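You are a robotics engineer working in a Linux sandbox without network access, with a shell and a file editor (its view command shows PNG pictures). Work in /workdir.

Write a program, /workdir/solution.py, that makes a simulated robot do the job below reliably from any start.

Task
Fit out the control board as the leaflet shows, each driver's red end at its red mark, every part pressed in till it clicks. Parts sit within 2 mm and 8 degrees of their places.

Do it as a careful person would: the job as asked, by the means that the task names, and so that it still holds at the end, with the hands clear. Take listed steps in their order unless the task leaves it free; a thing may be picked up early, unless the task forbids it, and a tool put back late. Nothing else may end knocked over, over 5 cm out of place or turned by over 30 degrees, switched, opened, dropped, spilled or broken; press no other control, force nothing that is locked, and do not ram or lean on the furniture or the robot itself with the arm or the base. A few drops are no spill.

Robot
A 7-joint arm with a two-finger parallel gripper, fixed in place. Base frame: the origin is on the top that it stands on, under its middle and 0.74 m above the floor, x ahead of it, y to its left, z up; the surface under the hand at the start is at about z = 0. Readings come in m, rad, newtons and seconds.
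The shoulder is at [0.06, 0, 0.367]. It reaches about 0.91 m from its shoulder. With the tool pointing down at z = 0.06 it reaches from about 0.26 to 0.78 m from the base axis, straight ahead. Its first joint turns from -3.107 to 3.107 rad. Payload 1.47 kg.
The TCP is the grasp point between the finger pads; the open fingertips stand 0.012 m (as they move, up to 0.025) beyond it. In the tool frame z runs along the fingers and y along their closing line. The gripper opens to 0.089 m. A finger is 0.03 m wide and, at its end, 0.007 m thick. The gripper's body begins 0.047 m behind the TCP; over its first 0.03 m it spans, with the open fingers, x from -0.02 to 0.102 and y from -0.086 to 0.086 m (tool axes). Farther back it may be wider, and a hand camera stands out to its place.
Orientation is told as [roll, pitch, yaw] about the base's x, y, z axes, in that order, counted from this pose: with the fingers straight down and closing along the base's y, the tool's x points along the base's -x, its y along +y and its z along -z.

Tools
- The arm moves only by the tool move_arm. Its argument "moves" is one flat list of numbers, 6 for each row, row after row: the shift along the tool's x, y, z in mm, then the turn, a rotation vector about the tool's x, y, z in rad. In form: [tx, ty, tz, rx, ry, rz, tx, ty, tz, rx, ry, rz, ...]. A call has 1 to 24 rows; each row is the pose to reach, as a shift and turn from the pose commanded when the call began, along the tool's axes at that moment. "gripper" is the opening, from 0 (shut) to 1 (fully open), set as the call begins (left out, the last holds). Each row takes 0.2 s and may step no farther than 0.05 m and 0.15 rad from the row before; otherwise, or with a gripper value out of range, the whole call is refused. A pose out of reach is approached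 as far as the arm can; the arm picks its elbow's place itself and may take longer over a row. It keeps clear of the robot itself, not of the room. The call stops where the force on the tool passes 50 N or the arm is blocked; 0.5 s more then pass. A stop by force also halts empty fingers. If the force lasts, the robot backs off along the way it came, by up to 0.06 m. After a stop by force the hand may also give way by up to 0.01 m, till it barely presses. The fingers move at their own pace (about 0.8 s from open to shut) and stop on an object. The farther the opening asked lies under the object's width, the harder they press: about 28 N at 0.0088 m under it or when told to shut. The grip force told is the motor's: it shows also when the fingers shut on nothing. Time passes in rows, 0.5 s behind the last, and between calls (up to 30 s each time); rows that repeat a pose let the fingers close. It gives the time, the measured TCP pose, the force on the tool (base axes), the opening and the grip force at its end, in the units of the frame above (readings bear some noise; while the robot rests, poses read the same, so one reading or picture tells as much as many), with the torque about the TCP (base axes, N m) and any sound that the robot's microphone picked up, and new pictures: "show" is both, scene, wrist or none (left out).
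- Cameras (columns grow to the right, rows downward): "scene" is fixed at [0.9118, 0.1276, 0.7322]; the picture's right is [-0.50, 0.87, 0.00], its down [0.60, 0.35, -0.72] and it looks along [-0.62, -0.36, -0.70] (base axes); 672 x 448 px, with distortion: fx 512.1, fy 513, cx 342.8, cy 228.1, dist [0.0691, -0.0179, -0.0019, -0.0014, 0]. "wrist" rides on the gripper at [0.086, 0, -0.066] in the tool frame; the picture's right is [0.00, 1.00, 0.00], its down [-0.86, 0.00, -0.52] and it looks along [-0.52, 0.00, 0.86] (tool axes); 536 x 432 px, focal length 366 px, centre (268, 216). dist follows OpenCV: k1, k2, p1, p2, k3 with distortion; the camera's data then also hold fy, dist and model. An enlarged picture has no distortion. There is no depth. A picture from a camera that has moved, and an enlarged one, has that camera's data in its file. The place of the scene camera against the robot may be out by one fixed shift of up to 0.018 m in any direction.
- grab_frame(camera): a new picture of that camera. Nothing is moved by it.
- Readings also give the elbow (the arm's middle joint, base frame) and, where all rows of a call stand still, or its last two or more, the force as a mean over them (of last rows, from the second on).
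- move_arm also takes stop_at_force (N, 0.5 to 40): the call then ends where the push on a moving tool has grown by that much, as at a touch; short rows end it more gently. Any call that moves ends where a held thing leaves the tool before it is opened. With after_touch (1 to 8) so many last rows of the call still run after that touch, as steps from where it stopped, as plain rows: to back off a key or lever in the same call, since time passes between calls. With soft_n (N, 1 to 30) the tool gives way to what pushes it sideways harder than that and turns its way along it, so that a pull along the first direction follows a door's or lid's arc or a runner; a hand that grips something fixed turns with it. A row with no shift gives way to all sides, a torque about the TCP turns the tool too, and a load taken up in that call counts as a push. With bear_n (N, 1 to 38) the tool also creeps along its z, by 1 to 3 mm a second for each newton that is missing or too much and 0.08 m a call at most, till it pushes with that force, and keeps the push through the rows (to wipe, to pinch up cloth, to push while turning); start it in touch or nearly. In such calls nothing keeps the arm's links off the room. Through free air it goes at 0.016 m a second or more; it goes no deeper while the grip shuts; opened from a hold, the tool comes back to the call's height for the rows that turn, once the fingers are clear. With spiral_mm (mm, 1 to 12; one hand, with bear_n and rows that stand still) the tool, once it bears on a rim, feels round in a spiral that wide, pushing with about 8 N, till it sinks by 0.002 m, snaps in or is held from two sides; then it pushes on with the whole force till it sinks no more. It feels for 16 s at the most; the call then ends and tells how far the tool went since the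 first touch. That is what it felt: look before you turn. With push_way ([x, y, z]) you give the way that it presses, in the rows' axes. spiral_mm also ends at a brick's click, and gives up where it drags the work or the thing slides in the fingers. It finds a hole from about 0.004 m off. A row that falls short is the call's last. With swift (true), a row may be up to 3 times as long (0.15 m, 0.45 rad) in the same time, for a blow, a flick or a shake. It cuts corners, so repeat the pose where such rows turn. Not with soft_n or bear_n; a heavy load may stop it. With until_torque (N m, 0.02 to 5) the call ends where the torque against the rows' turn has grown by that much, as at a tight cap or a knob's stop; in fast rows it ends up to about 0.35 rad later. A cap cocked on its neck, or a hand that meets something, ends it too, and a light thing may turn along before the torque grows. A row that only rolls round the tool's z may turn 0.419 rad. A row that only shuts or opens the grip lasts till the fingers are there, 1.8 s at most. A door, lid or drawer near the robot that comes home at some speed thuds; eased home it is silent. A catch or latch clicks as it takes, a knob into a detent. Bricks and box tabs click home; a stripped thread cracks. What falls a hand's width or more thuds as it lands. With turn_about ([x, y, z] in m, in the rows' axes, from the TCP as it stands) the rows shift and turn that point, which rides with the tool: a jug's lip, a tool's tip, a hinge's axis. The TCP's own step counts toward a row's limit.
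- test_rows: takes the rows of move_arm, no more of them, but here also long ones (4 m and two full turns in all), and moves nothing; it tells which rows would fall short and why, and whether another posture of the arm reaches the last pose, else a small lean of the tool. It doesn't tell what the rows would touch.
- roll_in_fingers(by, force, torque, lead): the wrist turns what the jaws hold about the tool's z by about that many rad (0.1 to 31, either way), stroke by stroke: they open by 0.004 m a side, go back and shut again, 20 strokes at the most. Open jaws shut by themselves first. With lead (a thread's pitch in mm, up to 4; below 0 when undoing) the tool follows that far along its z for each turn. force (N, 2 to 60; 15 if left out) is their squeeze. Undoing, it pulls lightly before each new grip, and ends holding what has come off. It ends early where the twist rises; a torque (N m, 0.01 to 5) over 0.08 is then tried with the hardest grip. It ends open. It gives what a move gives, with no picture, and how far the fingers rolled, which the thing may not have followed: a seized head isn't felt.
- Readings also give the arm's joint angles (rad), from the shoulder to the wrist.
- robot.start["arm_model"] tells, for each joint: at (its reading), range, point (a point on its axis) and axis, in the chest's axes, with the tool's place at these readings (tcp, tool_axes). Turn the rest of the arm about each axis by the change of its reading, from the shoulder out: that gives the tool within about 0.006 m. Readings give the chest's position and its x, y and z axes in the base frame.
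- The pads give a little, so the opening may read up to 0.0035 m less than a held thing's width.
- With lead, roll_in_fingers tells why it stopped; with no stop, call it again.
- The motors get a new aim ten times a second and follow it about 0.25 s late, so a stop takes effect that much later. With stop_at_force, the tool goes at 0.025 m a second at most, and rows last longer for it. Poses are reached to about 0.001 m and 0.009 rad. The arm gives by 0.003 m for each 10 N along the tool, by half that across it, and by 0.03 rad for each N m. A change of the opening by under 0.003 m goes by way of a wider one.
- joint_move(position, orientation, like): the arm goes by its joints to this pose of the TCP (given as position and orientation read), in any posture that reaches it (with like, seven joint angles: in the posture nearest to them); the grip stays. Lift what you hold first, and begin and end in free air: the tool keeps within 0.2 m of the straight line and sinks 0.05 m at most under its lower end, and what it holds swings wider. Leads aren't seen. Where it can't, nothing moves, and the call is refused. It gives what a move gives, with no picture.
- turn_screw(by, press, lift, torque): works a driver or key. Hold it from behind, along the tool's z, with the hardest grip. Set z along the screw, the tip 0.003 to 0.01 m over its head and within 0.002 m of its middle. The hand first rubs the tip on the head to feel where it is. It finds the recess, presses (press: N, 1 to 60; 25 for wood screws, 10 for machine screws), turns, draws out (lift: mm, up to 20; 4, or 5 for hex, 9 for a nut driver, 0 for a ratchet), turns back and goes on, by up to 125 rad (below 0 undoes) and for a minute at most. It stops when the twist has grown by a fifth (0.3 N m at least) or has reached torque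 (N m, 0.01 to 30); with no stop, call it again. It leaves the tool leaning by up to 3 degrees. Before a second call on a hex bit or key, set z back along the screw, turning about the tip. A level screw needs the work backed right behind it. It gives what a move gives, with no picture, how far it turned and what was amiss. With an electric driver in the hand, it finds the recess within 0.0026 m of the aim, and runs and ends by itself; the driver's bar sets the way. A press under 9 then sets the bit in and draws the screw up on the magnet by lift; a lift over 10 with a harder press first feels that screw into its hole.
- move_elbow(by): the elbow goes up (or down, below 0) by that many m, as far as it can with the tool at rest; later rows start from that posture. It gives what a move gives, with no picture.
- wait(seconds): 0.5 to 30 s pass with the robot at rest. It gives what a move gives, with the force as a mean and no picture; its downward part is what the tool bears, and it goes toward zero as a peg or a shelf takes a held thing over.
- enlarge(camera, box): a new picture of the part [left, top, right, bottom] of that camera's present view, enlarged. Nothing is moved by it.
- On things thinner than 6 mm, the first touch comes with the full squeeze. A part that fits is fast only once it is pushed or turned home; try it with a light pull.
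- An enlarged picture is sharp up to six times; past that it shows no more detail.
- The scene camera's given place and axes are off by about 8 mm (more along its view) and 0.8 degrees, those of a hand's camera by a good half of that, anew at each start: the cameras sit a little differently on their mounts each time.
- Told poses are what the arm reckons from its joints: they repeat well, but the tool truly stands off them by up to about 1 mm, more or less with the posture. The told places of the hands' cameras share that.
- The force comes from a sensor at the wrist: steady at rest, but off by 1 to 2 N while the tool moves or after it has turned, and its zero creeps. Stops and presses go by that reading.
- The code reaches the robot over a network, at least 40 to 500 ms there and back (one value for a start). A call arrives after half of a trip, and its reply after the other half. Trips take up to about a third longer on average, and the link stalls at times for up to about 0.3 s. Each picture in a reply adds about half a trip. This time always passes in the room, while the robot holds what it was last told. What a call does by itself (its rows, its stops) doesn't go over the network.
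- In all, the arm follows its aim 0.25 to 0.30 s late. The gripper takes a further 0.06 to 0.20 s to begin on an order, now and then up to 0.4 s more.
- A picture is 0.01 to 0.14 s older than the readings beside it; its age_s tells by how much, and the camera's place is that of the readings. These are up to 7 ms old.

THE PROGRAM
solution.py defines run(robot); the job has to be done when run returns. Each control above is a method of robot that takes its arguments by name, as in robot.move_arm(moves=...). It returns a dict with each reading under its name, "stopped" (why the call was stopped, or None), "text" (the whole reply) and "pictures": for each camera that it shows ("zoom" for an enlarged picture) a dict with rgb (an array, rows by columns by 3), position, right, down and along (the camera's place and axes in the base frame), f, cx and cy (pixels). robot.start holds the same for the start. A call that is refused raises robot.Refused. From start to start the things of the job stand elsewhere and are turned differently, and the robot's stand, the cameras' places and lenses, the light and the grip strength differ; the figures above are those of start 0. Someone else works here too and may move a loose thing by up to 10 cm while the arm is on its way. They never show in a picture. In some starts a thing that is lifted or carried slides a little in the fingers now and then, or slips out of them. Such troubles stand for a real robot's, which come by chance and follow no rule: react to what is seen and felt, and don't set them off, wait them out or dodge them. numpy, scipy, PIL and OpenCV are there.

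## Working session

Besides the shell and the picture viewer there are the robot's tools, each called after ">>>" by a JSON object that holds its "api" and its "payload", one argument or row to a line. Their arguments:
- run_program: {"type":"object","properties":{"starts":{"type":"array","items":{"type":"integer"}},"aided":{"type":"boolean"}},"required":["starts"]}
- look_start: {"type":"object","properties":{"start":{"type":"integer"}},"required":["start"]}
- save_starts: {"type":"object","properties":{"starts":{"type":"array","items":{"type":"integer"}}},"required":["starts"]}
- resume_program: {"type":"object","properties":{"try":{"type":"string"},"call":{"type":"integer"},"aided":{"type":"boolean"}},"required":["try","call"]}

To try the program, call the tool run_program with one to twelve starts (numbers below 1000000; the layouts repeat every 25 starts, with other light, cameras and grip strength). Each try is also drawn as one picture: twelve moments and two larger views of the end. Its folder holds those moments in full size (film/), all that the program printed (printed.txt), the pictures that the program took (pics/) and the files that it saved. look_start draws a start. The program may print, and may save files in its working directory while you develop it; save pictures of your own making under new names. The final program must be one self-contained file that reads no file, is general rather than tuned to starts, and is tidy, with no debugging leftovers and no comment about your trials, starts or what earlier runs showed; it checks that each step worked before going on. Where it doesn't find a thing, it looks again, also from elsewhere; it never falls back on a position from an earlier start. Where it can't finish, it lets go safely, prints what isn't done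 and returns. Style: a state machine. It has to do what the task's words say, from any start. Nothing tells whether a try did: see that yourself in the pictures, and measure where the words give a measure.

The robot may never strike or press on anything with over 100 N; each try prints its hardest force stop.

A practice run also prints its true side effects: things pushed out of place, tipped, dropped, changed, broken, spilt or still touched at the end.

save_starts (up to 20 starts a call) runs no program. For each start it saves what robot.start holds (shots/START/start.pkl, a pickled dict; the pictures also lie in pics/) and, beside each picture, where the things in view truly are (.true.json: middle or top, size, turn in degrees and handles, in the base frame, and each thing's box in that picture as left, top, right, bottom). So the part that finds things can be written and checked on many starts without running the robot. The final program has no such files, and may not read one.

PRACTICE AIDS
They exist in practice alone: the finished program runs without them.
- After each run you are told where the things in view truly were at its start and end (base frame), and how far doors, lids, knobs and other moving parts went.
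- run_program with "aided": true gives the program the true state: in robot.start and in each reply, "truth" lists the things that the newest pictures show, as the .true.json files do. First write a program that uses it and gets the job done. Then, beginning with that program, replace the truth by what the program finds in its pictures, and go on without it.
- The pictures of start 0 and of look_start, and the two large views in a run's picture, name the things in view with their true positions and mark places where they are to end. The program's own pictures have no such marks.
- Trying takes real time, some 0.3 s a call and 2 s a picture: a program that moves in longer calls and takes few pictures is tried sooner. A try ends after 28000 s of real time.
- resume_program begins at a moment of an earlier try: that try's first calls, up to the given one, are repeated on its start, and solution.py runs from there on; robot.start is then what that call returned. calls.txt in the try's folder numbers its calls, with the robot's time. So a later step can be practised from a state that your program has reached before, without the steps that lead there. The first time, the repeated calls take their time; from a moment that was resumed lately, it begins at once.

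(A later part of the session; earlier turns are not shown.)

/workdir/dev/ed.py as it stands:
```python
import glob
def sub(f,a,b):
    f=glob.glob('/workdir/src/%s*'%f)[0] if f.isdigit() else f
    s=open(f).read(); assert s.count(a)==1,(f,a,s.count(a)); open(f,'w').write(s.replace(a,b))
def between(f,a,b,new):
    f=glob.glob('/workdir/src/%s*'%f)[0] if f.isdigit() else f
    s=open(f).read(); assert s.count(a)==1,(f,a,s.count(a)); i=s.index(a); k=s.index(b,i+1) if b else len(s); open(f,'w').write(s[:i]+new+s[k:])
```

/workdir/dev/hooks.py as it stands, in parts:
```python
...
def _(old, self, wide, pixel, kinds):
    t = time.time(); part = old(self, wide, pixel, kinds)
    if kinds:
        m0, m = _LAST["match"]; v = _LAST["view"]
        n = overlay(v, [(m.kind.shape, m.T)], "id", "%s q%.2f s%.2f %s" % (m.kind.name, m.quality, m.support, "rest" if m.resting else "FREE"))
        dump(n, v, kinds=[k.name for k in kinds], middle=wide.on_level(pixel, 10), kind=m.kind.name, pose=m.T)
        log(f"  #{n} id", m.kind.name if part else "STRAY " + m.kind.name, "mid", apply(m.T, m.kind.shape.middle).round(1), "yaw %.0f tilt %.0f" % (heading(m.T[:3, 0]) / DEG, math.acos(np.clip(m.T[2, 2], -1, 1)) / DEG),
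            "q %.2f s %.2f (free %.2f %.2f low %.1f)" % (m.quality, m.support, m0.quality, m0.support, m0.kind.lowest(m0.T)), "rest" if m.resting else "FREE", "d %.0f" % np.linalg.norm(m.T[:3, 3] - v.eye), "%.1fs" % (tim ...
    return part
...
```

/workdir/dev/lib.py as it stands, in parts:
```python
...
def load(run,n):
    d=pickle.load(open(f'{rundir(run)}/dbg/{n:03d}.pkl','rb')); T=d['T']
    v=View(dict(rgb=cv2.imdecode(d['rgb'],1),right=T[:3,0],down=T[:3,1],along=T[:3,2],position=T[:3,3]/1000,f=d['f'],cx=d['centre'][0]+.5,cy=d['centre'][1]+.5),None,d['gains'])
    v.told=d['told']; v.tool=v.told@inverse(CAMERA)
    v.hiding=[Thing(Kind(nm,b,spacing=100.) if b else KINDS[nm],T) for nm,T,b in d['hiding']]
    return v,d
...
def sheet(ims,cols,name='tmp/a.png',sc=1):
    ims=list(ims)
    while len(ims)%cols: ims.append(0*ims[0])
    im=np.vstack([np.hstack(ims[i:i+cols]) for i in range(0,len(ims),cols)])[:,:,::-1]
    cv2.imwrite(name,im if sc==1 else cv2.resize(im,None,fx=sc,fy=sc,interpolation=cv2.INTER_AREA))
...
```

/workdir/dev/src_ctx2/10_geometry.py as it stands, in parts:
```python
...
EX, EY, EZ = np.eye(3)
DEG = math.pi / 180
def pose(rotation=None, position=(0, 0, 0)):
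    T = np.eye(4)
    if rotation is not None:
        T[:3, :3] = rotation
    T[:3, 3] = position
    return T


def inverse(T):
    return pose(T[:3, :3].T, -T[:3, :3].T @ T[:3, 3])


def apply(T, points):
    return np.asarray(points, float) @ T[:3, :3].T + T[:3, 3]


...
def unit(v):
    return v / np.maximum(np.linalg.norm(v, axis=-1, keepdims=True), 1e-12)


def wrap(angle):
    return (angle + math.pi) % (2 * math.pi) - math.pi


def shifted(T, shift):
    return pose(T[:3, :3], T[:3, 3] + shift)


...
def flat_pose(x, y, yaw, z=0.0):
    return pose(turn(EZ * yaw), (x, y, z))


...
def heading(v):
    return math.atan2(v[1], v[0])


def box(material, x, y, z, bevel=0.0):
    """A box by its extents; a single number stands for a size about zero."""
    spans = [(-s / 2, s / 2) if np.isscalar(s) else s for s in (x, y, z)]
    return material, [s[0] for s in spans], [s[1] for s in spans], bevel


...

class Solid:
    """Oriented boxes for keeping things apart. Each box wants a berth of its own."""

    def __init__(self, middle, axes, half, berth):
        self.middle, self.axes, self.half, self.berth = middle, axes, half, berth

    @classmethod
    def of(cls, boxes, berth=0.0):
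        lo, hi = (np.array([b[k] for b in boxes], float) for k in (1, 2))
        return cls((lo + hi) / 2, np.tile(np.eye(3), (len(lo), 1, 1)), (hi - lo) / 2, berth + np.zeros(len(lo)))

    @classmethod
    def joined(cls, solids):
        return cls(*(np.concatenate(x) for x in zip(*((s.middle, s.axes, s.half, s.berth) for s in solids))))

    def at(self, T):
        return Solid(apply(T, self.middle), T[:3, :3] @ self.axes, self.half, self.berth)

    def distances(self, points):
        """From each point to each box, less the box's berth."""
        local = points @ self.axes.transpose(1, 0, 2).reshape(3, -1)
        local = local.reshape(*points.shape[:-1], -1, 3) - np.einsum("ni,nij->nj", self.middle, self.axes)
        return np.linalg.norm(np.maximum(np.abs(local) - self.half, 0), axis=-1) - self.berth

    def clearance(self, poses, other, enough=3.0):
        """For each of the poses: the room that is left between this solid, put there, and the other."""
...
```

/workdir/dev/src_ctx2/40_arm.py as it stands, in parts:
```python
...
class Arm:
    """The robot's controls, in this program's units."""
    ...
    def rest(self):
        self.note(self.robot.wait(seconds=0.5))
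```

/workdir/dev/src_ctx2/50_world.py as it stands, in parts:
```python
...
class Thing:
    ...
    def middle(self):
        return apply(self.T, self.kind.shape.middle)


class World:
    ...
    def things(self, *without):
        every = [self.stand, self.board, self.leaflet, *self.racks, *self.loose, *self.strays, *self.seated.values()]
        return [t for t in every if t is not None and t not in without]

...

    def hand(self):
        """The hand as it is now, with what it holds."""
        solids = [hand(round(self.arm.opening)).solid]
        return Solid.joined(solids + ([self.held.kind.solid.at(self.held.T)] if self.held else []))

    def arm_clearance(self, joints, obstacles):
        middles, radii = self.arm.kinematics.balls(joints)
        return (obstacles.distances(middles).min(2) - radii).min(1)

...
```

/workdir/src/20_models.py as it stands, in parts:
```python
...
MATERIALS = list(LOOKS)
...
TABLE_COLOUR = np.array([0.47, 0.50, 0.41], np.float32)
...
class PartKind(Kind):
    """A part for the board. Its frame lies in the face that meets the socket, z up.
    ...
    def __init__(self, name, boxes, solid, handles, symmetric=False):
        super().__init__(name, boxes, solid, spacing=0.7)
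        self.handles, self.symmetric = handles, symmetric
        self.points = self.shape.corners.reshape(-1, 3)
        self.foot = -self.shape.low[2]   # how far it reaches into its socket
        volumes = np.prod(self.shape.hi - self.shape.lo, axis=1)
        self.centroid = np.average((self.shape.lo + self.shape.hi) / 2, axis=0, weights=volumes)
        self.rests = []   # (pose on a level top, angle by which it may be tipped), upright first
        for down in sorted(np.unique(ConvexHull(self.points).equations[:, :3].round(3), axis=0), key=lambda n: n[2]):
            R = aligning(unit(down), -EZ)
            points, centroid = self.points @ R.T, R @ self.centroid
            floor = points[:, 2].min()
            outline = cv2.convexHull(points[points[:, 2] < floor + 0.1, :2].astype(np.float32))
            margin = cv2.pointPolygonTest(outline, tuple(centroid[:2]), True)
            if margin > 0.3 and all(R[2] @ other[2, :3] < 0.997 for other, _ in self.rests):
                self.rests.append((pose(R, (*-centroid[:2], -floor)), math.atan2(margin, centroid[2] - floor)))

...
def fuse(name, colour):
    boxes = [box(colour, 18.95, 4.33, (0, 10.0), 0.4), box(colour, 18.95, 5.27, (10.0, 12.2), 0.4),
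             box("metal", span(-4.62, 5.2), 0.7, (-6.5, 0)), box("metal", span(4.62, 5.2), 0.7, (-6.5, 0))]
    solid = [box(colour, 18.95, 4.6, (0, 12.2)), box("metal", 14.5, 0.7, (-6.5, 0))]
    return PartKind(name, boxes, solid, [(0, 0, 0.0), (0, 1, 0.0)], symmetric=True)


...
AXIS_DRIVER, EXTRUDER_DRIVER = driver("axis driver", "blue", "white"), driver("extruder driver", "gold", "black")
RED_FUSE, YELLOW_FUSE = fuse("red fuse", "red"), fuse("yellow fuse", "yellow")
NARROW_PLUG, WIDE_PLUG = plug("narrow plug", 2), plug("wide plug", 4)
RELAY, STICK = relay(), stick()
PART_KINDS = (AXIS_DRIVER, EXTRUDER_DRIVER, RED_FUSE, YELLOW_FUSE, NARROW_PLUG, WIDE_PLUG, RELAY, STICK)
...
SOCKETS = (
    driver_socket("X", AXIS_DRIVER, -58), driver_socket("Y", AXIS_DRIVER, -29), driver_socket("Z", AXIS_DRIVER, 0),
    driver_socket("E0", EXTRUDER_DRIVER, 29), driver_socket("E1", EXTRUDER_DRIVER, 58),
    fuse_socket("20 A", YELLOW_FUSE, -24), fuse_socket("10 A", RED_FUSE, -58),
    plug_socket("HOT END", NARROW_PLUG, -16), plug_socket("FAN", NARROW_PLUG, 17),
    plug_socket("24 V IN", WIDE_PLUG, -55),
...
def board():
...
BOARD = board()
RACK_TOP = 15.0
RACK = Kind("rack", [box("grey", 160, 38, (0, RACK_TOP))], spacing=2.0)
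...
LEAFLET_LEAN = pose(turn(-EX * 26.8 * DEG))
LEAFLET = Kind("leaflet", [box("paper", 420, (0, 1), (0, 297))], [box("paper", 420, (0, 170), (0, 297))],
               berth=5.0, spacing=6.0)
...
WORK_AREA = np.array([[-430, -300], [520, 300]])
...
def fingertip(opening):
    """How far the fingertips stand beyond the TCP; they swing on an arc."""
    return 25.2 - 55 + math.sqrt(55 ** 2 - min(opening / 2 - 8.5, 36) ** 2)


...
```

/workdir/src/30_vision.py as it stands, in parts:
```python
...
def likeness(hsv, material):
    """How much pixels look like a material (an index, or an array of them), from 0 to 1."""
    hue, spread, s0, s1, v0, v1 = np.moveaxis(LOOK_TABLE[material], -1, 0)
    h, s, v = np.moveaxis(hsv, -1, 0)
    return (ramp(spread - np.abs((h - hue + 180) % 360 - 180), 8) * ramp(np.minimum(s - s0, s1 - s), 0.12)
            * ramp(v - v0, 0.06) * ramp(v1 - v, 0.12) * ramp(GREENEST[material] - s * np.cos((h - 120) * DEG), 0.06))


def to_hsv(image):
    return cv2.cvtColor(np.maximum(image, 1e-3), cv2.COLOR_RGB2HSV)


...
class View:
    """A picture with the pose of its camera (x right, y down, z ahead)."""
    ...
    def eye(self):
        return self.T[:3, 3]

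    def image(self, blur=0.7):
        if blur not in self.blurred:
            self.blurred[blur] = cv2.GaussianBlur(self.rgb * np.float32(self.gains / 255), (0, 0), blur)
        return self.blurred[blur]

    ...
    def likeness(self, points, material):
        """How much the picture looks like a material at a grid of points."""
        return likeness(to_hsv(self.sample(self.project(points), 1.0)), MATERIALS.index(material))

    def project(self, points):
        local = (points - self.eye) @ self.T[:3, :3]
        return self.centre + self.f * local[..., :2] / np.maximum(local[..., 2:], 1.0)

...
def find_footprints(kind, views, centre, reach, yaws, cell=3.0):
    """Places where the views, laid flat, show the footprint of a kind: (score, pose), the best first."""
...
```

View /workdir/tmp/a.png

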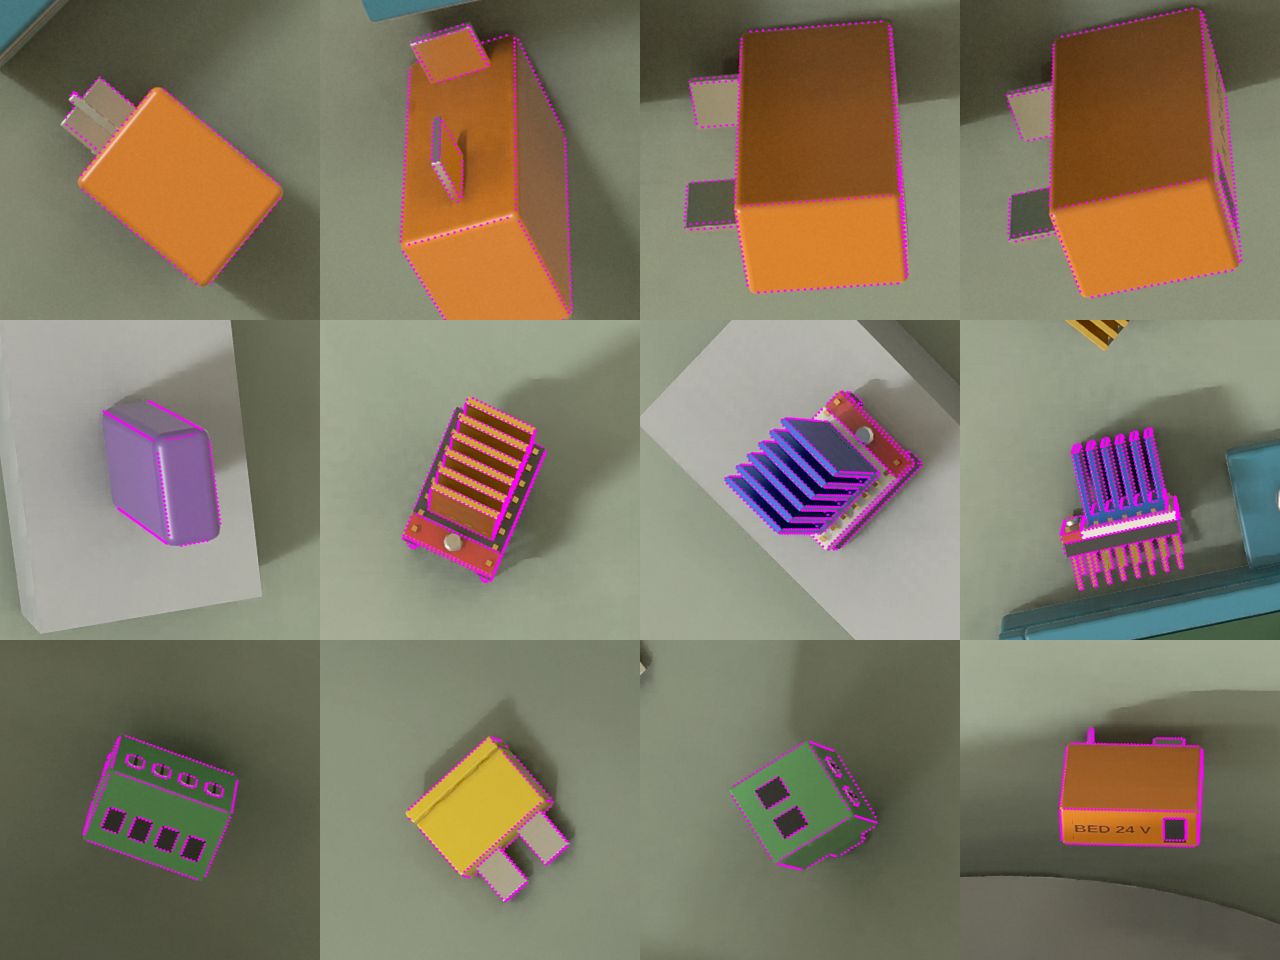

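```bash
cd /workdir && cat > src/70_plan.py <<'E'

# ----------------------------------------------------------------------------
# Planning: how to hold a part, and where to set it down for a new hold.
# ----------------------------------------------------------------------------

SPARE = 7.0               # the fingers open this much wider than a part
LIFT, STANDOFF = 15.0, 35.0   # a part is raised straight up by the first, then taken away by the second
REGRASP = 2.0             # the cost of setting a part down on the way
TABLE = Solid.of([box("none", 4000, 4000, (-100, 0))], 0.3)


class Grasps:
    """Many ways to hold a kind of part: the tool's poses in the part's frame, the openings, the costs.
    Grasps with the same orientation share a stance."""

    DEPTHS, SIDEWAYS = (0.35, 0.5, 0.62, 0.72, 0.8, 0.87, 1.05), (0, -5, 5, -9, 9, -13, 13)

    def __init__(self, kind):
        body, angles, rows = kind.solid.with_berth(0), np.arange(-24, 24) * 7.5 * DEG, []
        shares = np.linspace(-0.96, 0.96, 25)
        for (index, axis, cost), sign, k in itertools.product(kind.handles, (1, -1), range(len(angles))):
            half, closing, side = body.half[index], sign * np.eye(3)[axis], np.eye(3)[1 - axis]
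            along = math.sin(angles[k]) * side - math.cos(angles[k]) * EZ
            R, width = np.column_stack([np.cross(closing, along), closing, along]), 2 * half[axis]
            x, _, z = (((shares[:, None, None] * side + shares[:, None] * EZ) * half).reshape(-1, 3) @ R).T
            for share, sideways in itertools.product(self.DEPTHS, self.SIDEWAYS):
                depth = (2 * share - 1) * (np.abs(along) @ half)
                pinched = x[(np.abs(x - sideways) < 15) & (z < depth) & (z > depth - 36)]
                area = 4 * half[1 - axis] * half[2] * len(pinched) / len(x)
                if area > 18:
                    T = pose(R, body.middle[index] + R @ (sideways, 0, depth - fingertip(width)))
                    rows.append((T, width, cost + 40 / area + 0.04 * abs(pinched.mean() - sideways),
                                 4 * k + 2 * axis + (sign > 0)))
        self.poses, self.width, self.cost, self.stance = map(np.array, zip(*rows))
        fits = self.room(np.eye(4), body, np.ones(len(rows), bool), wider=2.4) > 1.0
        self.poses, self.width, self.cost, self.stance = (x[fits] for x in (self.poses, self.width, self.cost, self.stance))
        self.lean = np.arccos(np.clip(-self.poses[:, 2, 2], -1, 1))

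    def room(self, T, obstacles, among, wider=0.0, sweep=0.0):
        """The room round the hand in each grasp of a part at T."""
        room, obstacles = np.full(len(self.poses), -1.0), obstacles.near(T[:3, 3], 270)
        for width in np.unique(self.width[among]):
            chosen = among & (self.width == width)
            room[chosen] = hand(width + wider, sweep).solid.clearance(T @ self.poses[chosen], obstacles)
        return room

    def crowding(self, T, obstacles, among):
        """What each grasp of a part at T costs for its slant and for want of room."""
        slant = np.arccos(np.clip(-self.poses[:, :3, 2] @ T[2, :3], -1, 1))
        room = self.room(T, obstacles, among & (slant < 76 * DEG), sweep=SPARE)
        return np.where(room > 0, 0.8 * (1 - room / 3) ** 2 + 0.5 * slant ** 2, np.inf)


@functools.lru_cache(maxsize=None)
def grasps_of(kind):
    return Grasps(kind)


class Place:
    """A pose that a part may have, and what each grasp costs there. A goal ends the plan."""

    def __init__(self, T, costs, toll=0.0, goal=False, checked=True):
        self.T, self.costs, self.toll, self.goal, self.checked = T, costs, toll, goal, checked


class Approach:
    """The way of the tool to a part: from far, by near, to the grasp."""

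    def __init__(self, part_pose, grasp, away, joints):
        self.part_pose, self.grasp, self.away, self.joints = part_pose, grasp, away, joints

    def path(self, part_pose=None):
        tool = (self.part_pose if part_pose is None else part_pose) @ self.grasp
        return shifted(tool, LIFT * EZ + STANDOFF * self.away), shifted(tool, LIFT * EZ), tool


class Planner:
    def __init__(self, world):
        self.world, self.failures = world, []   # poses of the tool in which something went wrong

    def plan(self, part, socket, regrasp=REGRASP):
        """The next carry of a part toward its socket, or with no socket to a free spot: the width of the
        grasp, the approach for taking it, that for leaving it, and whether it is then in the socket."""
        world, kind = self.world, part.kind
        grasps, obstacles = grasps_of(kind), world.obstacles(part)
        start = Place(part.T, self.rate(grasps, part.T, obstacles))
        places = [self.seat(grasps, T, obstacles) for T in world.seats(socket)] if socket else []
        direct = min(((start.costs + grasps.cost + p.costs).min() for p in places), default=np.inf)
        stations = direct > regrasp + 2.5
        places += self.stations(part, grasps, obstacles, regrasp, goal=not socket) if stations else []
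        for _ in range(80):
            chain = self.cheapest(grasps, start, places)
            if chain is None and stations:
                return None
            if chain is None:
                places, stations = places + self.stations(part, grasps, obstacles, regrasp, goal=False), True
                continue
            approaches = []
            for place, g in chain:
                if not place.checked:
                    place.costs, place.checked = self.rate(grasps, place.T, obstacles), True
                    break
                approaches.append(self.approach(kind, place.T, grasps.poses[g], grasps.width[g], obstacles))
                if approaches[-1] is None:
                    alike = np.linalg.norm(grasps.poses[:, :3, 3] - grasps.poses[g, :3, 3], axis=1) < 7
                    place.costs[alike & (grasps.stance == grasps.stance[g])] = np.inf
                    break
            else:
                return grasps.width[chain[0][1]], approaches[0], approaches[1], bool(socket) and len(chain) == 2
        return None

    @staticmethod
    def cheapest(grasps, start, places):
        """The cheapest chain of up to three carries from the start to a goal, as (place, grasp) for each
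        taking and leaving; None if there is none."""
        if not places:
            return None
        costs, tolls, goals = (np.array([getattr(p, name) for p in places]) for name in ("costs", "toll", "goal"))
        levels = [np.where(goals, tolls, np.inf)]   # the cost from each place on, with so many carries left
        for _ in range(2):
            holding = grasps.cost + (costs + levels[-1][:, None]).min(0)
            levels.append(tolls + np.where(goals, 0, (costs + holding).min(1)))
        chain, here = [], start
        while not here.goal:
            total = costs + levels.pop()[:, None] + here.costs + grasps.cost
            k, g = np.unravel_index(total.argmin(), total.shape)
            if not np.isfinite(total[k, g]):
                return None
            chain += [(here, g), (places[k], g)]
            here = places[k]
        return chain

    def rate(self, grasps, T, obstacles, among=True):
        costs = grasps.crowding(T, obstacles, among)
        for tool in self.failures:
            if np.linalg.norm(tool[:3, 3] - T[:3, 3]) < 60:
                likeness_of_turn = np.einsum("nij,ij->n", grasps.poses[:, :3, :3], T[:3, :3].T @ tool[:3, :3])
                costs += 1.2 * (likeness_of_turn > 1 + 2 * math.cos(20 * DEG))
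        return self.with_reach(grasps, [T], costs, obstacles)[0]

    def with_reach(self, grasps, poses, costs, obstacles):
        """The costs of the grasps at each of the poses, with the awkwardness of the arm added."""
        order = np.argsort(costs)[:np.isfinite(costs).sum()]
        stances, first = np.unique(grasps.stance[order], return_index=True)
        awkward = np.full((len(poses), grasps.stance.max() + 1), np.inf)
        if len(stances):
            tools = np.concatenate([T @ grasps.poses[order[first]] for T in poses])
            awkward[:, stances] = self.world.postures(tools, obstacles)[1].reshape(len(poses), -1)
        return costs + awkward[:, grasps.stance]

    def seat(self, grasps, T, obstacles):
        return Place(T, self.rate(grasps, T, obstacles, grasps.lean < 50 * DEG) + 2 * (grasps.lean / (20 * DEG)) ** 2, goal=True)

    def stations(self, part, grasps, obstacles, toll, goal):
        """Where the part could be set down: on free spots of the table, or flat over a rack's corner."""
        spots, places = self.free_spots(part, obstacles), []
        groups = [([flat_pose(*spot[:2], yaw) @ rest for spot in spots for yaw in np.arange(8) * math.pi / 4],
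                   TABLE, 0.1 / steady) for rest, steady in part.kind.rests if steady > 7 * DEG]
        if part.kind.perch is not None and self.world.racks and not goal:
            corners = [rack.T @ flat_pose(x * RACK.shape.high[0], y * RACK.shape.high[1], math.atan2(y, x), RACK_TOP)
                       for rack in self.world.racks for x in (-1, 1) for y in (-1, 1)]
            support = Solid.joined([TABLE, RACK.solid.at(self.world.racks[0].T)])
            groups.append(([T @ part.kind.perch for T in corners], support, 0.2))
        for poses, support, risk in groups:
            rough = self.with_reach(grasps, poses, grasps.crowding(poses[0], support, True) + 0.1, obstacles)
            places += [Place(T, costs, toll + risk, goal, False) for T, costs in zip(poses, rough)]
        others = self.world.obstacles(part, *self.world.racks)
        return [p for p in places if np.isfinite(p.costs).any() and others.distances(p.T[:3, 3] + 30 * EZ).min() > 25]

    def free_spots(self, part, obstacles):
        """Two spots on the table, well apart, with room round them and within easy reach."""
        world, ((x0, y0), (x1, y1)) = self.world, WORK_AREA
        spots = apply(world.board.T, [(x, y, 0) for x in range(x0 + 60, x1 - 60, 15) for y in range(y0 + 60, y1 - 60, 15)])
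        room = Solid.joined([t.kind.solid.at(t.T) for t in world.things(part)]).distances(spots + 10 * EZ).min(1)
        radius = np.linalg.norm((spots - world.arm.kinematics.points[0])[:, :2], axis=1)
        merit = np.minimum(room, 110) - 0.4 * np.maximum(np.abs(radius - 460) - 60, 0)
        merit -= 0.03 * np.linalg.norm(spots - world.board.middle, axis=1)
        first = spots[merit.argmax()]
        return first, spots[np.where(np.linalg.norm(spots - first, axis=1) > 170, merit, -np.inf).argmax()]

    def approach(self, kind, T, grasp, width, obstacles):
        """A free way to and from a grasp: straight from above, or else along the fingers."""
        world, tool, empty = self.world, T @ grasp, hand(width, SPARE).solid
        laden = Solid.joined([empty, kind.solid.at(inverse(grasp))])
        (joints,), (awkward,) = world.postures(tool[None], obstacles)
        rising = np.array([shifted(tool, share * LIFT * EZ) for share in (0.25, 0.5, 0.75)])
        if not np.isfinite(awkward) or empty.clearance(rising, obstacles).min() <= 0:
            return None
        for away in (EZ, -tool[:3, 2], unit(-tool[:3, 2] * [1, 1, 0.3])):
            leaving = np.array([shifted(tool, LIFT * EZ + share * STANDOFF * away) for share in np.linspace(0, 1, 6)])
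            postures, awkward = world.arm.kinematics.inverse(leaving, near=joints)
            room = laden.clearance(leaving, obstacles, 8.0)
            if np.isfinite(awkward).all() and room.min() > 0 and room[-1] > 6 and world.arm_clearance(postures, obstacles).min() > 3:
                return Approach(T, grasp, away, postures[-1])
        return None
E
python3 - <<'E'
exec(open('/workdir/dev/ed.py').read())
sub('10','''    def distances(self, points):''','''    def with_berth(self, berth):
        return Solid(self.middle, self.axes, self.half, np.full(len(self.half), float(berth)))

    def near(self, point, reach):
        chosen = self.distances(point) < reach
        return Solid(self.middle[chosen], self.axes[chosen], self.half[chosen], self.berth[chosen])

    def distances(self, points):''')
sub('10','''axis=0)



class Solid''','''axis=0)


class Solid''')
sub('20','''        self.handles, self.symmetric = handles, symmetric
''','''        self.handles, self.symmetric = handles, symmetric
        self.perch = None   # a pose in which it may lie over the corner of a rack, x pointing out
''')
sub('20','''    return PartKind(name, boxes, solid, [(0, 0, 0.0), (0, 1, 0.0)], symmetric=True)
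''','''    kind = PartKind(name, boxes, solid, [(0, 0, 0.0), (0, 1, 0.0)], symmetric=True)
    flat = max(kind.rests, key=lambda rest: rest[1])[0]
    flat = flat_pose(0, 0, -heading(flat[:3, 2])) @ flat
    kind.perch = shifted(flat, -EX * apply(flat, (0, 0, 11.8))[0])
    return kind
''')
sub('50','''    def hand(self):''','''    def seats(self, socket):
        """The poses that a part may have in a socket."""
        return [self.board.T @ socket.seat @ flat_pose(0, 0, yaw) for yaw in (0, math.pi)[:1 + socket.kind.symmetric]]

    def hand(self):''')
E
python3 - <<'E'
import pickle,json,glob
d=pickle.load(open('/workdir/shots/0/start.pkl','rb')); print(d.keys())
print(glob.glob('/workdir/shots/0/pics/*'))
t=json.load(open(glob.glob('/workdir/shots/0/pics/*scene.true.json')[0])); print(json.dumps(t)[:900])
E
```

```text
dict_keys(['stopped', 'text', 'time_s', 'position', 'orientation', 'ft_force', 'wrist_torque', 'gripper_width', 'gripper_force', 'joint angles', 'elbow', 'chest position', 'chest axes', 'pictures', 'arm_model'])
['/workdir/shots/0/pics/000_wrist.true.json', '/workdir/shots/0/pics/000_scene.png', '/workdir/shots/0/pics/000_wrist.json', '/workdir/shots/0/pics/000_scene.json', '/workdir/shots/0/pics/000_scene.true.json', '/workdir/shots/0/pics/000_wrist.png']
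{"time_s": 0.0, "things": [{"name": "axis driver", "centre": [0.606, -0.075, 0.02], "size": [0.015, 0.02, 0.023], "yaw": -150.0, "tilt": 0, "foot_top_z": [0.009, 0.032], "box": [309, 398, 323, 412]}, {"name": "extruder driver", "centre": [0.475, -0.245, 0.012], "size": [0.015, 0.02, 0.023], "yaw": -141.0, "tilt": 0, "foot_top_z": [0.0, 0.023], "box": [268, 295, 280, 310]}, {"name": "axis driver", "centre": [0.434, -0.238, 0.007], "size": [0.015, 0.02, 0.023], "yaw": -180.0, "tilt": 99, "foot_top_z": [-0.002, 0.017], "box": [283, 281, 299, 296]}, {"name": "extruder driver", "centre": [0.643, -0.296, 0.012], "size": [0.015, 0.02, 0.023], "yaw": 54.0, "tilt": 0, "foot_top_z": [0.0, 0.023], "box": [179, 354, 195, 372]}, {"name": "axis driver", "centre": [0.421, -0.397, 0.012], "size": [0.015, 0.02, 0.023], "yaw": -165.0, "tilt": 0, "foot_top_z": [0.0, 0.023], "box": [220, 246, 233, 259]}, {"
```

```bash
cd /workdir && cat > dev/plantest.py <<'E'
exec(open('dev/lib.py').read())
class R: pass
def layout(s):
    st=pickle.load(open(f'shots/{s}/start.pkl','rb')); r=R(); r.start=st
    arm=Arm(r); w=World(arm); w.unknown=0; th={}
    for f in glob.glob(f'shots/{s}/pics/*.true.json'):
        for t in json.load(open(f))['things']:
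            if 'centre' in t: th[(t['name'],tuple(t['centre']))]=t
    sc=View(st['pictures']['scene'],gains=TABLE_COLOUR.mean()*255/np.median(st['pictures']['scene']['rgb'])); sc.hiding=[w.stand]
    B=find_footprints(BOARD,[sc],(60,0),700,np.arange(0,180,5)*DEG,4.0)[0][1]; nf=0
    for t in th.values():
        c=1000*np.array(t['centre']); y=t['yaw']*DEG; n=t['name']
        if 'leaflet' in n:
            w.leaflet=Thing(LEAFLET,flat_pose(*c[:2],y)@pose(None,(0,-96.5,0))@LEAFLET_LEAN)
            if (c-B[:3,3])@B[:3,1]<0: B=B@flat_pose(0,0,math.pi)
        elif n=='module rack': w.racks.append(Thing(RACK,flat_pose(*c[:2],y)))
        else:
            K={'axis driver':AXIS_DRIVER,'extruder driver':EXTRUDER_DRIVER,'bed relay':RELAY,'firmware stick':STICK,'narrow terminal plug':NARROW_PLUG,'wide terminal plug':WIDE_PLUG,'blade fuse':(RED_FUSE,YELLOW_FUSE)[nf%2]}.get(n)
            if K is None: continue
            nf+=n=='blade fuse'
            rest=min(K.rests,key=lambda r:abs(math.acos(np.clip(r[0][2,2],-1,1))/DEG-t['tilt'])+0.1*abs((r[0][2,:3]*K.shape.middle).sum()+r[0][2,3]-c[2]))[0]
            T=flat_pose(0,0,y-heading(rest[:3,0]))@rest; m=apply(T,K.shape.middle); dz=c[2]-m[2]
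            w.loose.append(Thing(K,shifted(T,[c[0]-m[0],c[1]-m[1],dz if dz>2.5 else 0])))
    w.board=Thing(BOARD,B); return w
def sl(T): return math.acos(np.clip(-T[2,2],-1,1))/DEG
if __name__=='__main__':
  t=time.time(); print([(k.name,len(grasps_of(k).cost)) for k in PART_KINDS],'%.1f'%(time.time()-t))
  for s in map(int,sys.argv[1:]):
    w=layout(s); P=Planner(w); out=[]; t=time.time()
    for so in SOCKETS:
        ps=[p for p in w.loose if p.kind is so.kind]
        if not ps: w.seated[so]=Thing(so.kind,w.seats(so)[0]); continue
        p=min(ps,key=lambda p:np.linalg.norm(p.middle-w.board.middle)); txt=''
        for n in range(4):
            r=P.plan(p,so)
            if r is None: txt+=' NONE(r=%.0f tilt %.0f)'%(np.linalg.norm(p.middle[:2]-[60,0]),180-sl(p.T)); break
            wd,a,b,fin=r; txt+=' w%.0f %.0f>%.0f%s'%(wd,sl(a.path()[2]),sl(b.path()[2]),'' if fin else '@z%.0f'%b.part_pose[2,3]); p.T=b.part_pose
            if fin: break
        w.loose.remove(p); p.T=w.seats(so)[0]; w.seated[so]=p; out.append(so.name+':'+txt)
    print(s,'%.0fs'%(time.time()-t),' | '.join(out),flush=True)
E
export OMP_NUM_THREADS=1 OPENBLAS_NUM_THREADS=1; python3 dev/plantest.py 0 1 2
```

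```text
[('axis driver', 10456), ('extruder driver', 10456), ('red fuse', 8864), ('yellow fuse', 8864), ('narrow plug', 9408), ('wide plug', 9408), ('relay', 9408), ('stick', 8824)] 4.7
0 15s X: w20 2>2@z8 w14 62>38@z6 w11 0>0 | Y: w14 0>0 | Z: w14 0>0 | E0: w14 0>0 | E1: w14 0>0 | 20 A: w19 5>5@z17 w19 65>23 | 10 A: w19 5>5@z17 w19 65>23 | HOT END: w13 0>0 | FAN: w15 0>0 | 24 V IN: w23 8>8 | RELAY: w29 30>30@z6 w13 0>0 | USB: w9 0>0
1 10s X: w11 0>0 | Y: w14 0>0 | E0: w14 0>0 | E1: w14 0>0 | 20 A: w19 5>5@z17 w19 65>23 | 10 A: w19 5>5@z17 w19 65>23 | HOT END: w13 8>8 | FAN: w15 0>0 | 24 V IN: w15 8>8 | RELAY: w13 0>0 | USB: w9 0>0
2 9s X: w11 0>0 | Y: w11 8>8 | Z: NONE(r=198 tilt 0) | E0: w14 0>0 | E1: NONE(r=267 tilt 0) | 10 A: NONE(r=509 tilt 180) | HOT END: NONE(r=487 tilt 0) | FAN: NONE(r=752 tilt 0) | RELAY: w13 0>0 | USB: w18 8>8
```

```bash
cd /workdir && python3 - <<'E'
exec(open('/workdir/dev/ed.py').read())
sub('dev/plantest.py',"""            if r is None: txt+=' NONE(r=%.0f tilt %.0f)'%(np.linalg.norm(p.middle[:2]-[60,0]),180-sl(p.T)); break""","""            if r is None:
                g=grasps_of(p.kind); ob=w.obstacles(p); S=w.seats(so)[0]; fi=lambda x:int(np.isfinite(x).sum())
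                txt+=' NONE(r=%.0f tilt %.0f room %d reach %d seatroom %d reach %d)'%(np.linalg.norm(p.middle[:2]-[60,0]),180-sl(p.T),fi(g.crowding(p.T,ob,True)),fi(P.rate(g,p.T,ob)),fi(g.crowding(S,ob,True)),fi(P.seat(g,S,ob).costs)); break""")
sub('dev/plantest.py',"""out.append(so.name+':'+txt)""","""out+=[so.name+':'+txt]*(not re.fullmatch(r' w\\d+ [08]>[08]| w19 5>5@z17 w19 65>23',txt))""")
sub('dev/plantest.py',"class R: pass","import re\nclass R: pass")
sub('dev/plantest.py',"""print(s,'%.0fs'%(time.time()-t),""","""print(s,'%.0fs'%(time.time()-t),'B r%.0f'%np.linalg.norm(w.board.middle[:2]-[60,0]),""")
E
export OMP_NUM_THREADS=1 OPENBLAS_NUM_THREADS=1; (python3 dev/plantest.py $(seq 2 13) > tmp/p1.txt 2>&1 &  python3 dev/plantest.py $(seq 14 24) > tmp/p2.txt 2>&1; wait); cat tmp/p1.txt tmp/p2.txt
```

```text
[('axis driver', 10456), ('extruder driver', 10456), ('red fuse', 8864), ('yellow fuse', 8864), ('narrow plug', 9408), ('wide plug', 9408), ('relay', 9408), ('stick', 8824)] 4.2
2 14s B r351 Z: NONE(r=198 tilt 0 room 3 reach 3 seatroom 581 reach 496) | E1: NONE(r=267 tilt 0 room 0 reach 0 seatroom 618 reach 547) | 10 A: NONE(r=509 tilt 180 room 0 reach 0 seatroom 575 reach 519) | HOT END: NONE(r=487 tilt 0 room 0 reach 0 seatroom 1803 reach 1566) | FAN: NONE(r=752 tilt 0 room 1552 reach 0 seatroom 1658 reach 1440)
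3 14s B r311 20 A: w19 5>5@z17 w19 57>30 | 10 A: w5 15>15@z9 w5 68>23
4 10s B r410 E1: w14 15>15 | 10 A: w19 3>3@z17 w19 65>23 | 24 V IN: w23 0>0@z7 w23 68>23
5 20s B r473 X: w20 53>28@z8 w14 62>38@z6 w11 0>0 | 24 V IN: w23 30>30@z7 w15 0>0
6 17s B r302 20 A: NONE(r=150 tilt 87 room 0 reach 0 seatroom 950 reach 834) | 10 A: w19 3>3@z17 w19 65>23 | FAN: w15 8>8@z7 w15 60>30@z7 w15 0>0
7 15s B r377 Z: NONE(r=735 tilt 0 room 439 reach 0 seatroom 586 reach 510)
8 11s B r316 20 A: w19 3>3@z17 w19 65>23 | 10 A: w19 3>3@z17 w19 65>23
9 14s B r380 X: w15 37>60@z6 w11 0>0 | 20 A: w19 3>3@z17 w19 65>23 | 10 A: NONE(r=487 tilt 87 room 0 reach 0 seatroom 578 reach 511) | HOT END: w13 30>60@z7 w13 0>0
10 13s B r493 FAN: w13 15>15 | RELAY: w13 53>38@z6 w13 0>0
11 14s B r346 10 A: w19 3>3@z17 w19 65>23
12 10s B r376 10 A: w5 60>30 | 24 V IN: w23 15>15
13 14s B r470 20 A: w19 25>25@z17 w19 65>23 | FAN: w15 38>38@z7 w15 0>0 | 24 V IN: w23 45>45@z7 w15 0>0
[('axis driver', 10456), ('extruder driver', 10456), ('red fuse', 8864), ('yellow fuse', 8864), ('narrow plug', 9408), ('wide plug', 9408), ('relay', 9408), ('stick', 8824)] 3.1
14 12s B r241 20 A: w19 3>3@z17 w19 65>23 | 10 A: w19 3>3@z17 w19 65>23
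15 16s B r395 20 A: NONE(r=812 tilt 87 room 118 reach 0 seatroom 942 reach 858) | HOT END: w13 38>52@z7 w13 0>0 | 24 V IN: w23 30>60@z7 w15 0>0 | RELAY: w13 30>60@z6 w13 0>0
16 12s B r239 X: w14 62>38@z6 w11 0>0 | E0: w11 67>30@z6 w14 0>0 | 24 V IN: w15 15>15
17 13s B r408 E1: w14 15>15
18 14s B r346 
19 15s B r422 20 A: w19 3>3@z17 w19 65>23 | 10 A: w19 3>3@z17 w19 65>23 | FAN: w13 52>52@z7 w15 0>0
20 15s B r508 
21 13s B r458 20 A: NONE(r=733 tilt 87 room 118 reach 0 seatroom 929 reach 849) | FAN: w15 30>60@z7 w15 0>0
22 12s B r488 
23 14s B r438 20 A: w19 3>3@z17 w19 65>23 | 10 A: w19 3>3@z17 w19 65>23
24 14s B r383 20 A: w19 3>3@z17 w19 65>23 | 10 A: w19 3>3@z17 w19 65>23 | 24 V IN: w23 11>45@z7 w15 0>0
```

```bash
cd /workdir && cat > tmp/t.py <<'E'
import sys; sys.argv=sys.argv[:1]; __name__='x'
exec(open('dev/plantest.py').read())
ims=[]
for s,K,r in [(2,NARROW_PLUG,752),(7,AXIS_DRIVER,735),(15,None,812),(21,None,733),(2,AXIS_DRIVER,198),(2,EXTRUDER_DRIVER,267),(2,None,509),(2,NARROW_PLUG,487),(9,None,487),(6,None,150)]:
    w=layout(s); p=min([p for p in w.loose if p.kind is K or (K is None and 'fuse' in p.kind.name)],key=lambda p:abs(np.linalg.norm(p.middle[:2]-[60,0])-r))
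    g=grasps_of(p.kind); ob=w.obstacles(p); c=g.crowding(p.T,ob,True); ok=np.isfinite(c)
    near=sorted((round(float(t.kind.solid.at(t.T).distances(p.middle).min())),t.kind.name) for t in w.things(p))[:3]
    print(s,p.kind.name,p.middle,'yaw %.0f'%(heading(p.T[:3,0])/DEG),'az %.0f'%(heading(p.middle-[60,0,0])/DEG),near,ok.sum(), 'table only',np.isfinite(g.crowding(p.T,TABLE,True)).sum())
    if ok.any():
        st,f=np.unique(g.stance[ok],return_index=True); T=p.T@g.poses[ok][f]; q,a=w.arm.kinematics.inverse(T)
        print('   slants',sorted(set(round(sl(t)) for t in T)),'ik ok',np.isfinite(a).sum(),'armclear',w.arm_clearance(q,ob)[np.isfinite(a)].round())
    im=cv2.imread(f'shots/{s}/pics/000_scene.png')[:,:,::-1]; v=View(pickle.load(open(f'shots/{s}/start.pkl','rb'))['pictures']['scene']); x,y=v.project(p.middle)
    im=cv2.getRectSubPix(np.ascontiguousarray(im),(110,110),(float(x),float(y))); im=cv2.resize(im,None,fx=3,fy=3,interpolation=cv2.INTER_CUBIC); cv2.putText(im,f'{s} {p.kind.name}',(3,14),0,.5,(255,255,0),1); ims.append(im)
sheet(ims,5)
E
python3 tmp/t.py
```

```text
2 narrow plug [ 754.   -289.      9.73] yaw 160 az -23 [(56, 'leaflet'), (69, 'rack'), (252, 'red fuse')] 1552 table only 2132
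   slants [0, 8, 15, 23, 30, 38, 45, 52, 60, 68] ik ok 9 armclear [-57. -57. -57. -57. -57. -57. -57. -57. -57.]
7 axis driver [500.   589.    11.65] yaw 130 az 53 [(40, 'leaflet'), (48, 'extruder driver'), (140, 'rack')] 439 table only 2514
   slants [0, 8, 15, 23, 30, 38, 45, 53, 60, 68] ik ok 0 armclear []
15 yellow fuse [ 726.  -464.     2.3] yaw 1 az -35 [(96, 'rack'), (136, 'rack'), (302, 'narrow plug')] 118 table only 119
   slants [3, 5, 10, 12, 18, 20, 25, 27, 33] ik ok 0 armclear []
21 yellow fuse [ 753.  -240.     2.3] yaw 158 az -19 [(82, 'leaflet'), (148, 'narrow plug'), (170, 'red fuse')] 118 table only 119
   slants [3, 5, 10, 12, 18, 20, 25, 27, 33] ik ok 0 armclear []
2 axis driver [253.    45.    11.65] yaw -65 az 13 [(45, 'rack'), (61, 'rack'), (75, 'extruder driver')] 3 table only 2514
   slants [30, 38] ik ok 2 armclear [32. 10.]
2 extruder driver [299.   118.    11.65] yaw -145 az 26 [(70, 'rack'), (73, 'axis driver'), (145, 'rack')] 0 table only 2514
2 red fuse [ 495.   -265.      9.35] yaw 50 az -31 [(69, 'rack'), (135, 'relay'), (167, 'narrow plug')] 0 table only 910
2 narrow plug [538.   -95.     9.73] yaw -95 az -11 [(58, 'leaflet'), (111, 'rack'), (130, 'stick')] 0 table only 2132
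9 red fuse [534.  112.    2.3] yaw -3 az 13 [(15, 'board'), (65, 'extruder driver'), (86, 'axis driver')] 0 table only 119
6 yellow fuse [175.   96.    2.3] yaw -142 az 40 [(69, 'narrow plug'), (72, 'stand'), (114, 'board')] 0 table only 119
```

View /workdir/tmp/a.png

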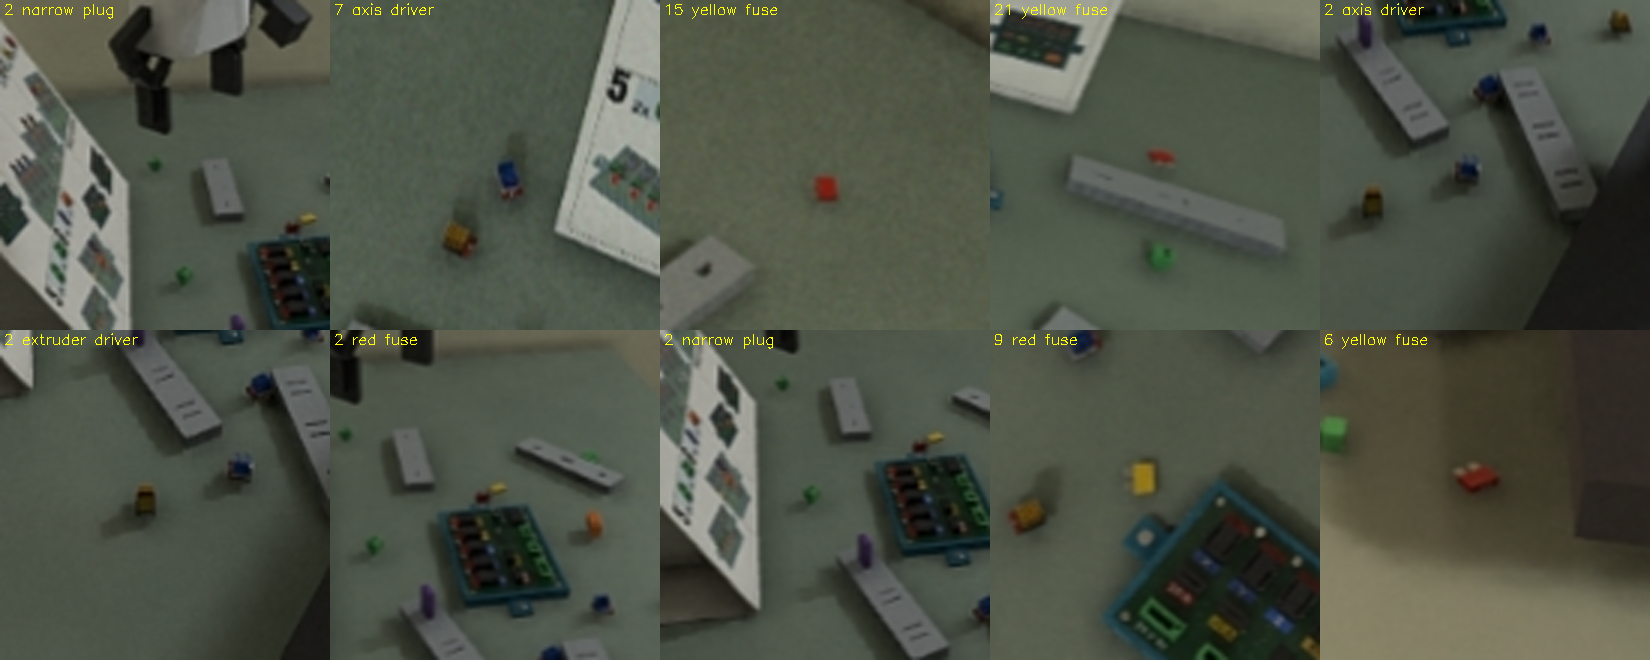

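```bash
cd /workdir && cat > tmp/t.py <<'E'
import sys; sys.argv=sys.argv[:1]; __name__='x'
exec(open('dev/plantest.py').read())
for s in range(30):
    st=pickle.load(open(f'shots/{s}/start.pkl','rb')); w=layout(s)
    sc=View(st['pictures']['scene'],gains=TABLE_COLOUR.mean()*255/np.median(st['pictures']['scene']['rgb'])); sc.hiding=[w.stand]
    f=find_footprints(BOARD,[sc],(60,0),700,np.arange(0,180,5)*DEG,4.0)
    print(s,[round(float(x),2) for x,_ in f[:3]],w.board.T[:2,3],'yaw %.0f'%(heading(w.board.T[:3,0])/DEG),'leaf',apply(inverse(w.board.T),w.leaflet.T[:3,3])[:2].round(),'%.0f'%(wrap(heading(w.leaflet.T[:3,0])-heading(w.board.T[:3,0]))/DEG),'tool',apply(inverse(w.board.T),w.arm.tool[:3,3]).round(), 'base',apply(inverse(w.board.T),(0,0,0))[:2].round())
E
python3 tmp/t.py
```

```text
0 [0.45, 0.28, 0.25] [ 348. -276.] yaw 180 leaf [ 83. 189.] 1 tool [ 72. -25. 289.] base [ 348. -276.]
1 [0.22, 0.13, 0.12] [316.  68.] yaw -45 leaf [-67. 202.] 2 tool [-150.  174.  294.] base [-175. -272.]
2 [0.17, 0.17, 0.15] [-116. -304.] yaw -5 leaf [702. 288.] -41 tool [531. 347. 290.] base [ 89. 313.]Traceback (most recent call last):
  File "/workdir/tmp/t.py", line 7, in <module>
    print(s,[round(float(x),2) for x,_ in f[:3]],w.board.T[:2,3],'yaw %.0f'%(heading(w.board.T[:3,0])/DEG),'leaf',apply(inverse(w.board.T),w.leaflet.T[:3,3])[:2].round(),'%.0f'%(wrap(heading(w.leaflet.T[:3,0])-heading(w.board.T[:3,0]))/DEG),'tool',apply(inverse(w.board.T),w.arm.tool[:3,3]).round(), 'base',apply(inverse(w.board.T),(0,0,0))[:2].round())
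                                                                                                                                           ^^^^^^^^^^^
AttributeError: 'NoneType' object has no attribute 'T'
```

```bash
cd /workdir && cat > tmp/t.py <<'E'
import sys; sys.argv=sys.argv[:1]; __name__='x'
exec(open('dev/plantest.py').read()); ims=[]
for s in range(30):
    st=pickle.load(open(f'shots/{s}/start.pkl','rb')); w=layout(s)
    sc=View(st['pictures']['scene'],gains=TABLE_COLOUR.mean()*255/np.median(st['pictures']['scene']['rgb'])); sc.hiding=[w.stand]
    f=find_footprints(BOARD,[sc],(60,0),700,np.arange(0,180,5)*DEG,4.0)
    print(s,[round(float(x),2) for x,_ in f[:3]],w.board.T[:2,3],'yaw %.0f'%(heading(w.board.T[:3,0])/DEG),w.leaflet and apply(inverse(w.board.T),w.leaflet.T[:3,3])[:2].round(),'tool',apply(inverse(w.board.T),w.arm.tool[:3,3]).round()[:2], 'base',apply(inverse(w.board.T),(0,0,0))[:2].round())
    if s in (1,2):
        im=np.ascontiguousarray(np.clip(sc.image()*255,0,255).astype('u1')); g=likeness(to_hsv(sc.image(1.0)),MATERIALS.index('teal')); im[...,0]=np.maximum(im[...,0],g*255)
        for k,(x,T) in enumerate(f[:3]): cv2.putText(im,str(k),tuple(sc.project(T[:3,3]).astype(int)),0,.6,(255,255,0),2)
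        ims.append(im)
sheet(ims,2)
E
python3 tmp/t.py
```

```text
0 [0.45, 0.28, 0.25] [ 348. -276.] yaw 180 [ 83. 189.] tool [ 72. -25.] base [ 348. -276.]
1 [0.22, 0.13, 0.12] [316.  68.] yaw -45 [-67. 202.] tool [-150.  174.] base [-175. -272.]
2 [0.17, 0.17, 0.15] [-116. -304.] yaw -5 [702. 288.] tool [531. 347.] base [ 89. 313.]
3 [0.18, 0.17, 0.14] [276. 224.] yaw 90 None tool [221. 183.] base [-224.  276.]
4 [0.51, 0.3, 0.23] [456. 108.] yaw -135 [-25. 138.] tool [-122. -128.] base [ 399. -246.]
5 [0.45, 0.35, 0.21] [ 224. -444.] yaw 90 None tool [ 13. 198.] base [444. 224.]
6 [0.36, 0.25, 0.24] [360.  36.] yaw 45 None tool [222.  47.] base [-280.  229.]
7 [0.61, 0.22, 0.2] [260. 320.] yaw -90 [-15. 216.] tool [ 50. 201.] base [ 320. -260.]
8 [0.43, 0.25, 0.16] [256. 248.] yaw -90 [-13. 213.] tool [-146.   62.] base [ 248. -256.]
9 [0.53, 0.2, 0.17] [436.  52.] yaw 45 None tool [147. 351.] base [-345.  272.]
10 [0.46, 0.29, 0.23] [ 532. -144.] yaw 135 None tool [ 308. -145.] base [478. 274.]
11 [0.44, 0.29, 0.24] [ 376. -140.] yaw -45 [ 70. 165.] tool [ 72. -14.] base [-365. -167.]
12 [0.19, 0.12, 0.12] [432. -56.] yaw -45 [ 72. 191.] tool [-33.  76.] base [-345. -266.]
13 [0.46, 0.2, 0.2] [ 516. -112.] yaw -45 [ 63. 171.] tool [-58. -30.] base [-444. -286.]
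14 [0.33, 0.21, 0.2] [244. 156.] yaw -90 [-95. 207.] tool [-237.   33.] base [ 156. -244.]
15 [0.44, 0.24, 0.22] [ 428. -144.] yaw -45 [ 38. 224.] tool [65.  5.] base [-404. -201.]
16 [0.29, 0.22, 0.15] [284. -84.] yaw -135 [ 52. 199.] tool [117. 247.] base [ 141. -260.]
17 [0.49, 0.17, 0.17] [ 252. -360.] yaw 90 None tool [ 323. -209.] base [360. 252.]
18 [0.35, 0.15, 0.15] [404. -40.] yaw 135 None tool [ 285. -198.] base [314. 257.]
19 [0.53, 0.3, 0.22] [280. 360.] yaw 90 None tool [111. 185.] base [-360.  280.]
20 [0.3, 0.11, 0.11] [ 516. -224.] yaw -45 [-23. 215.] tool [-293.  175.] base [-523. -206.]
21 [0.35, 0.23, 0.2] [ 484. -172.] yaw -45 [-53. 169.] tool [-65.  14.] base [-464. -221.]
22 [0.36, 0.18, 0.16] [ 532. -124.] yaw -45 [ 65. 182.] tool [-104.   95.] base [-464. -288.]
23 [0.58, 0.19, 0.19] [ 168. -424.] yaw -90 [ -9. 200.] tool [-205.  196.] base [-424. -168.]
24 [0.47, 0.31, 0.24] [424. 120.] yaw 45 None tool [ 81. 282.] base [-385.  215.]
25 [0.75, 0.3, 0.27] [ 348. -240.] yaw 180 [ 83. 225.] tool [203.  96.] base [ 348. -240.]
26 [0.37, 0.15, 0.14] [316.  76.] yaw -45 [-62. 196.] tool [134. 163.] base [-170. -277.]
27 [0.2, 0.11, 0.11] [ 416. -164.] yaw -45 [ 75. 197.] tool [-214.  318.] base [-410. -178.]
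28 [0.39, 0.27, 0.27] [268. 220.] yaw -90 [ -0. 206.] tool [-84. -10.] base [ 220. -268.]
29 [0.3, 0.19, 0.13] [432. 116.] yaw 45 None tool [105. 329.] base [-387.  223.]
```

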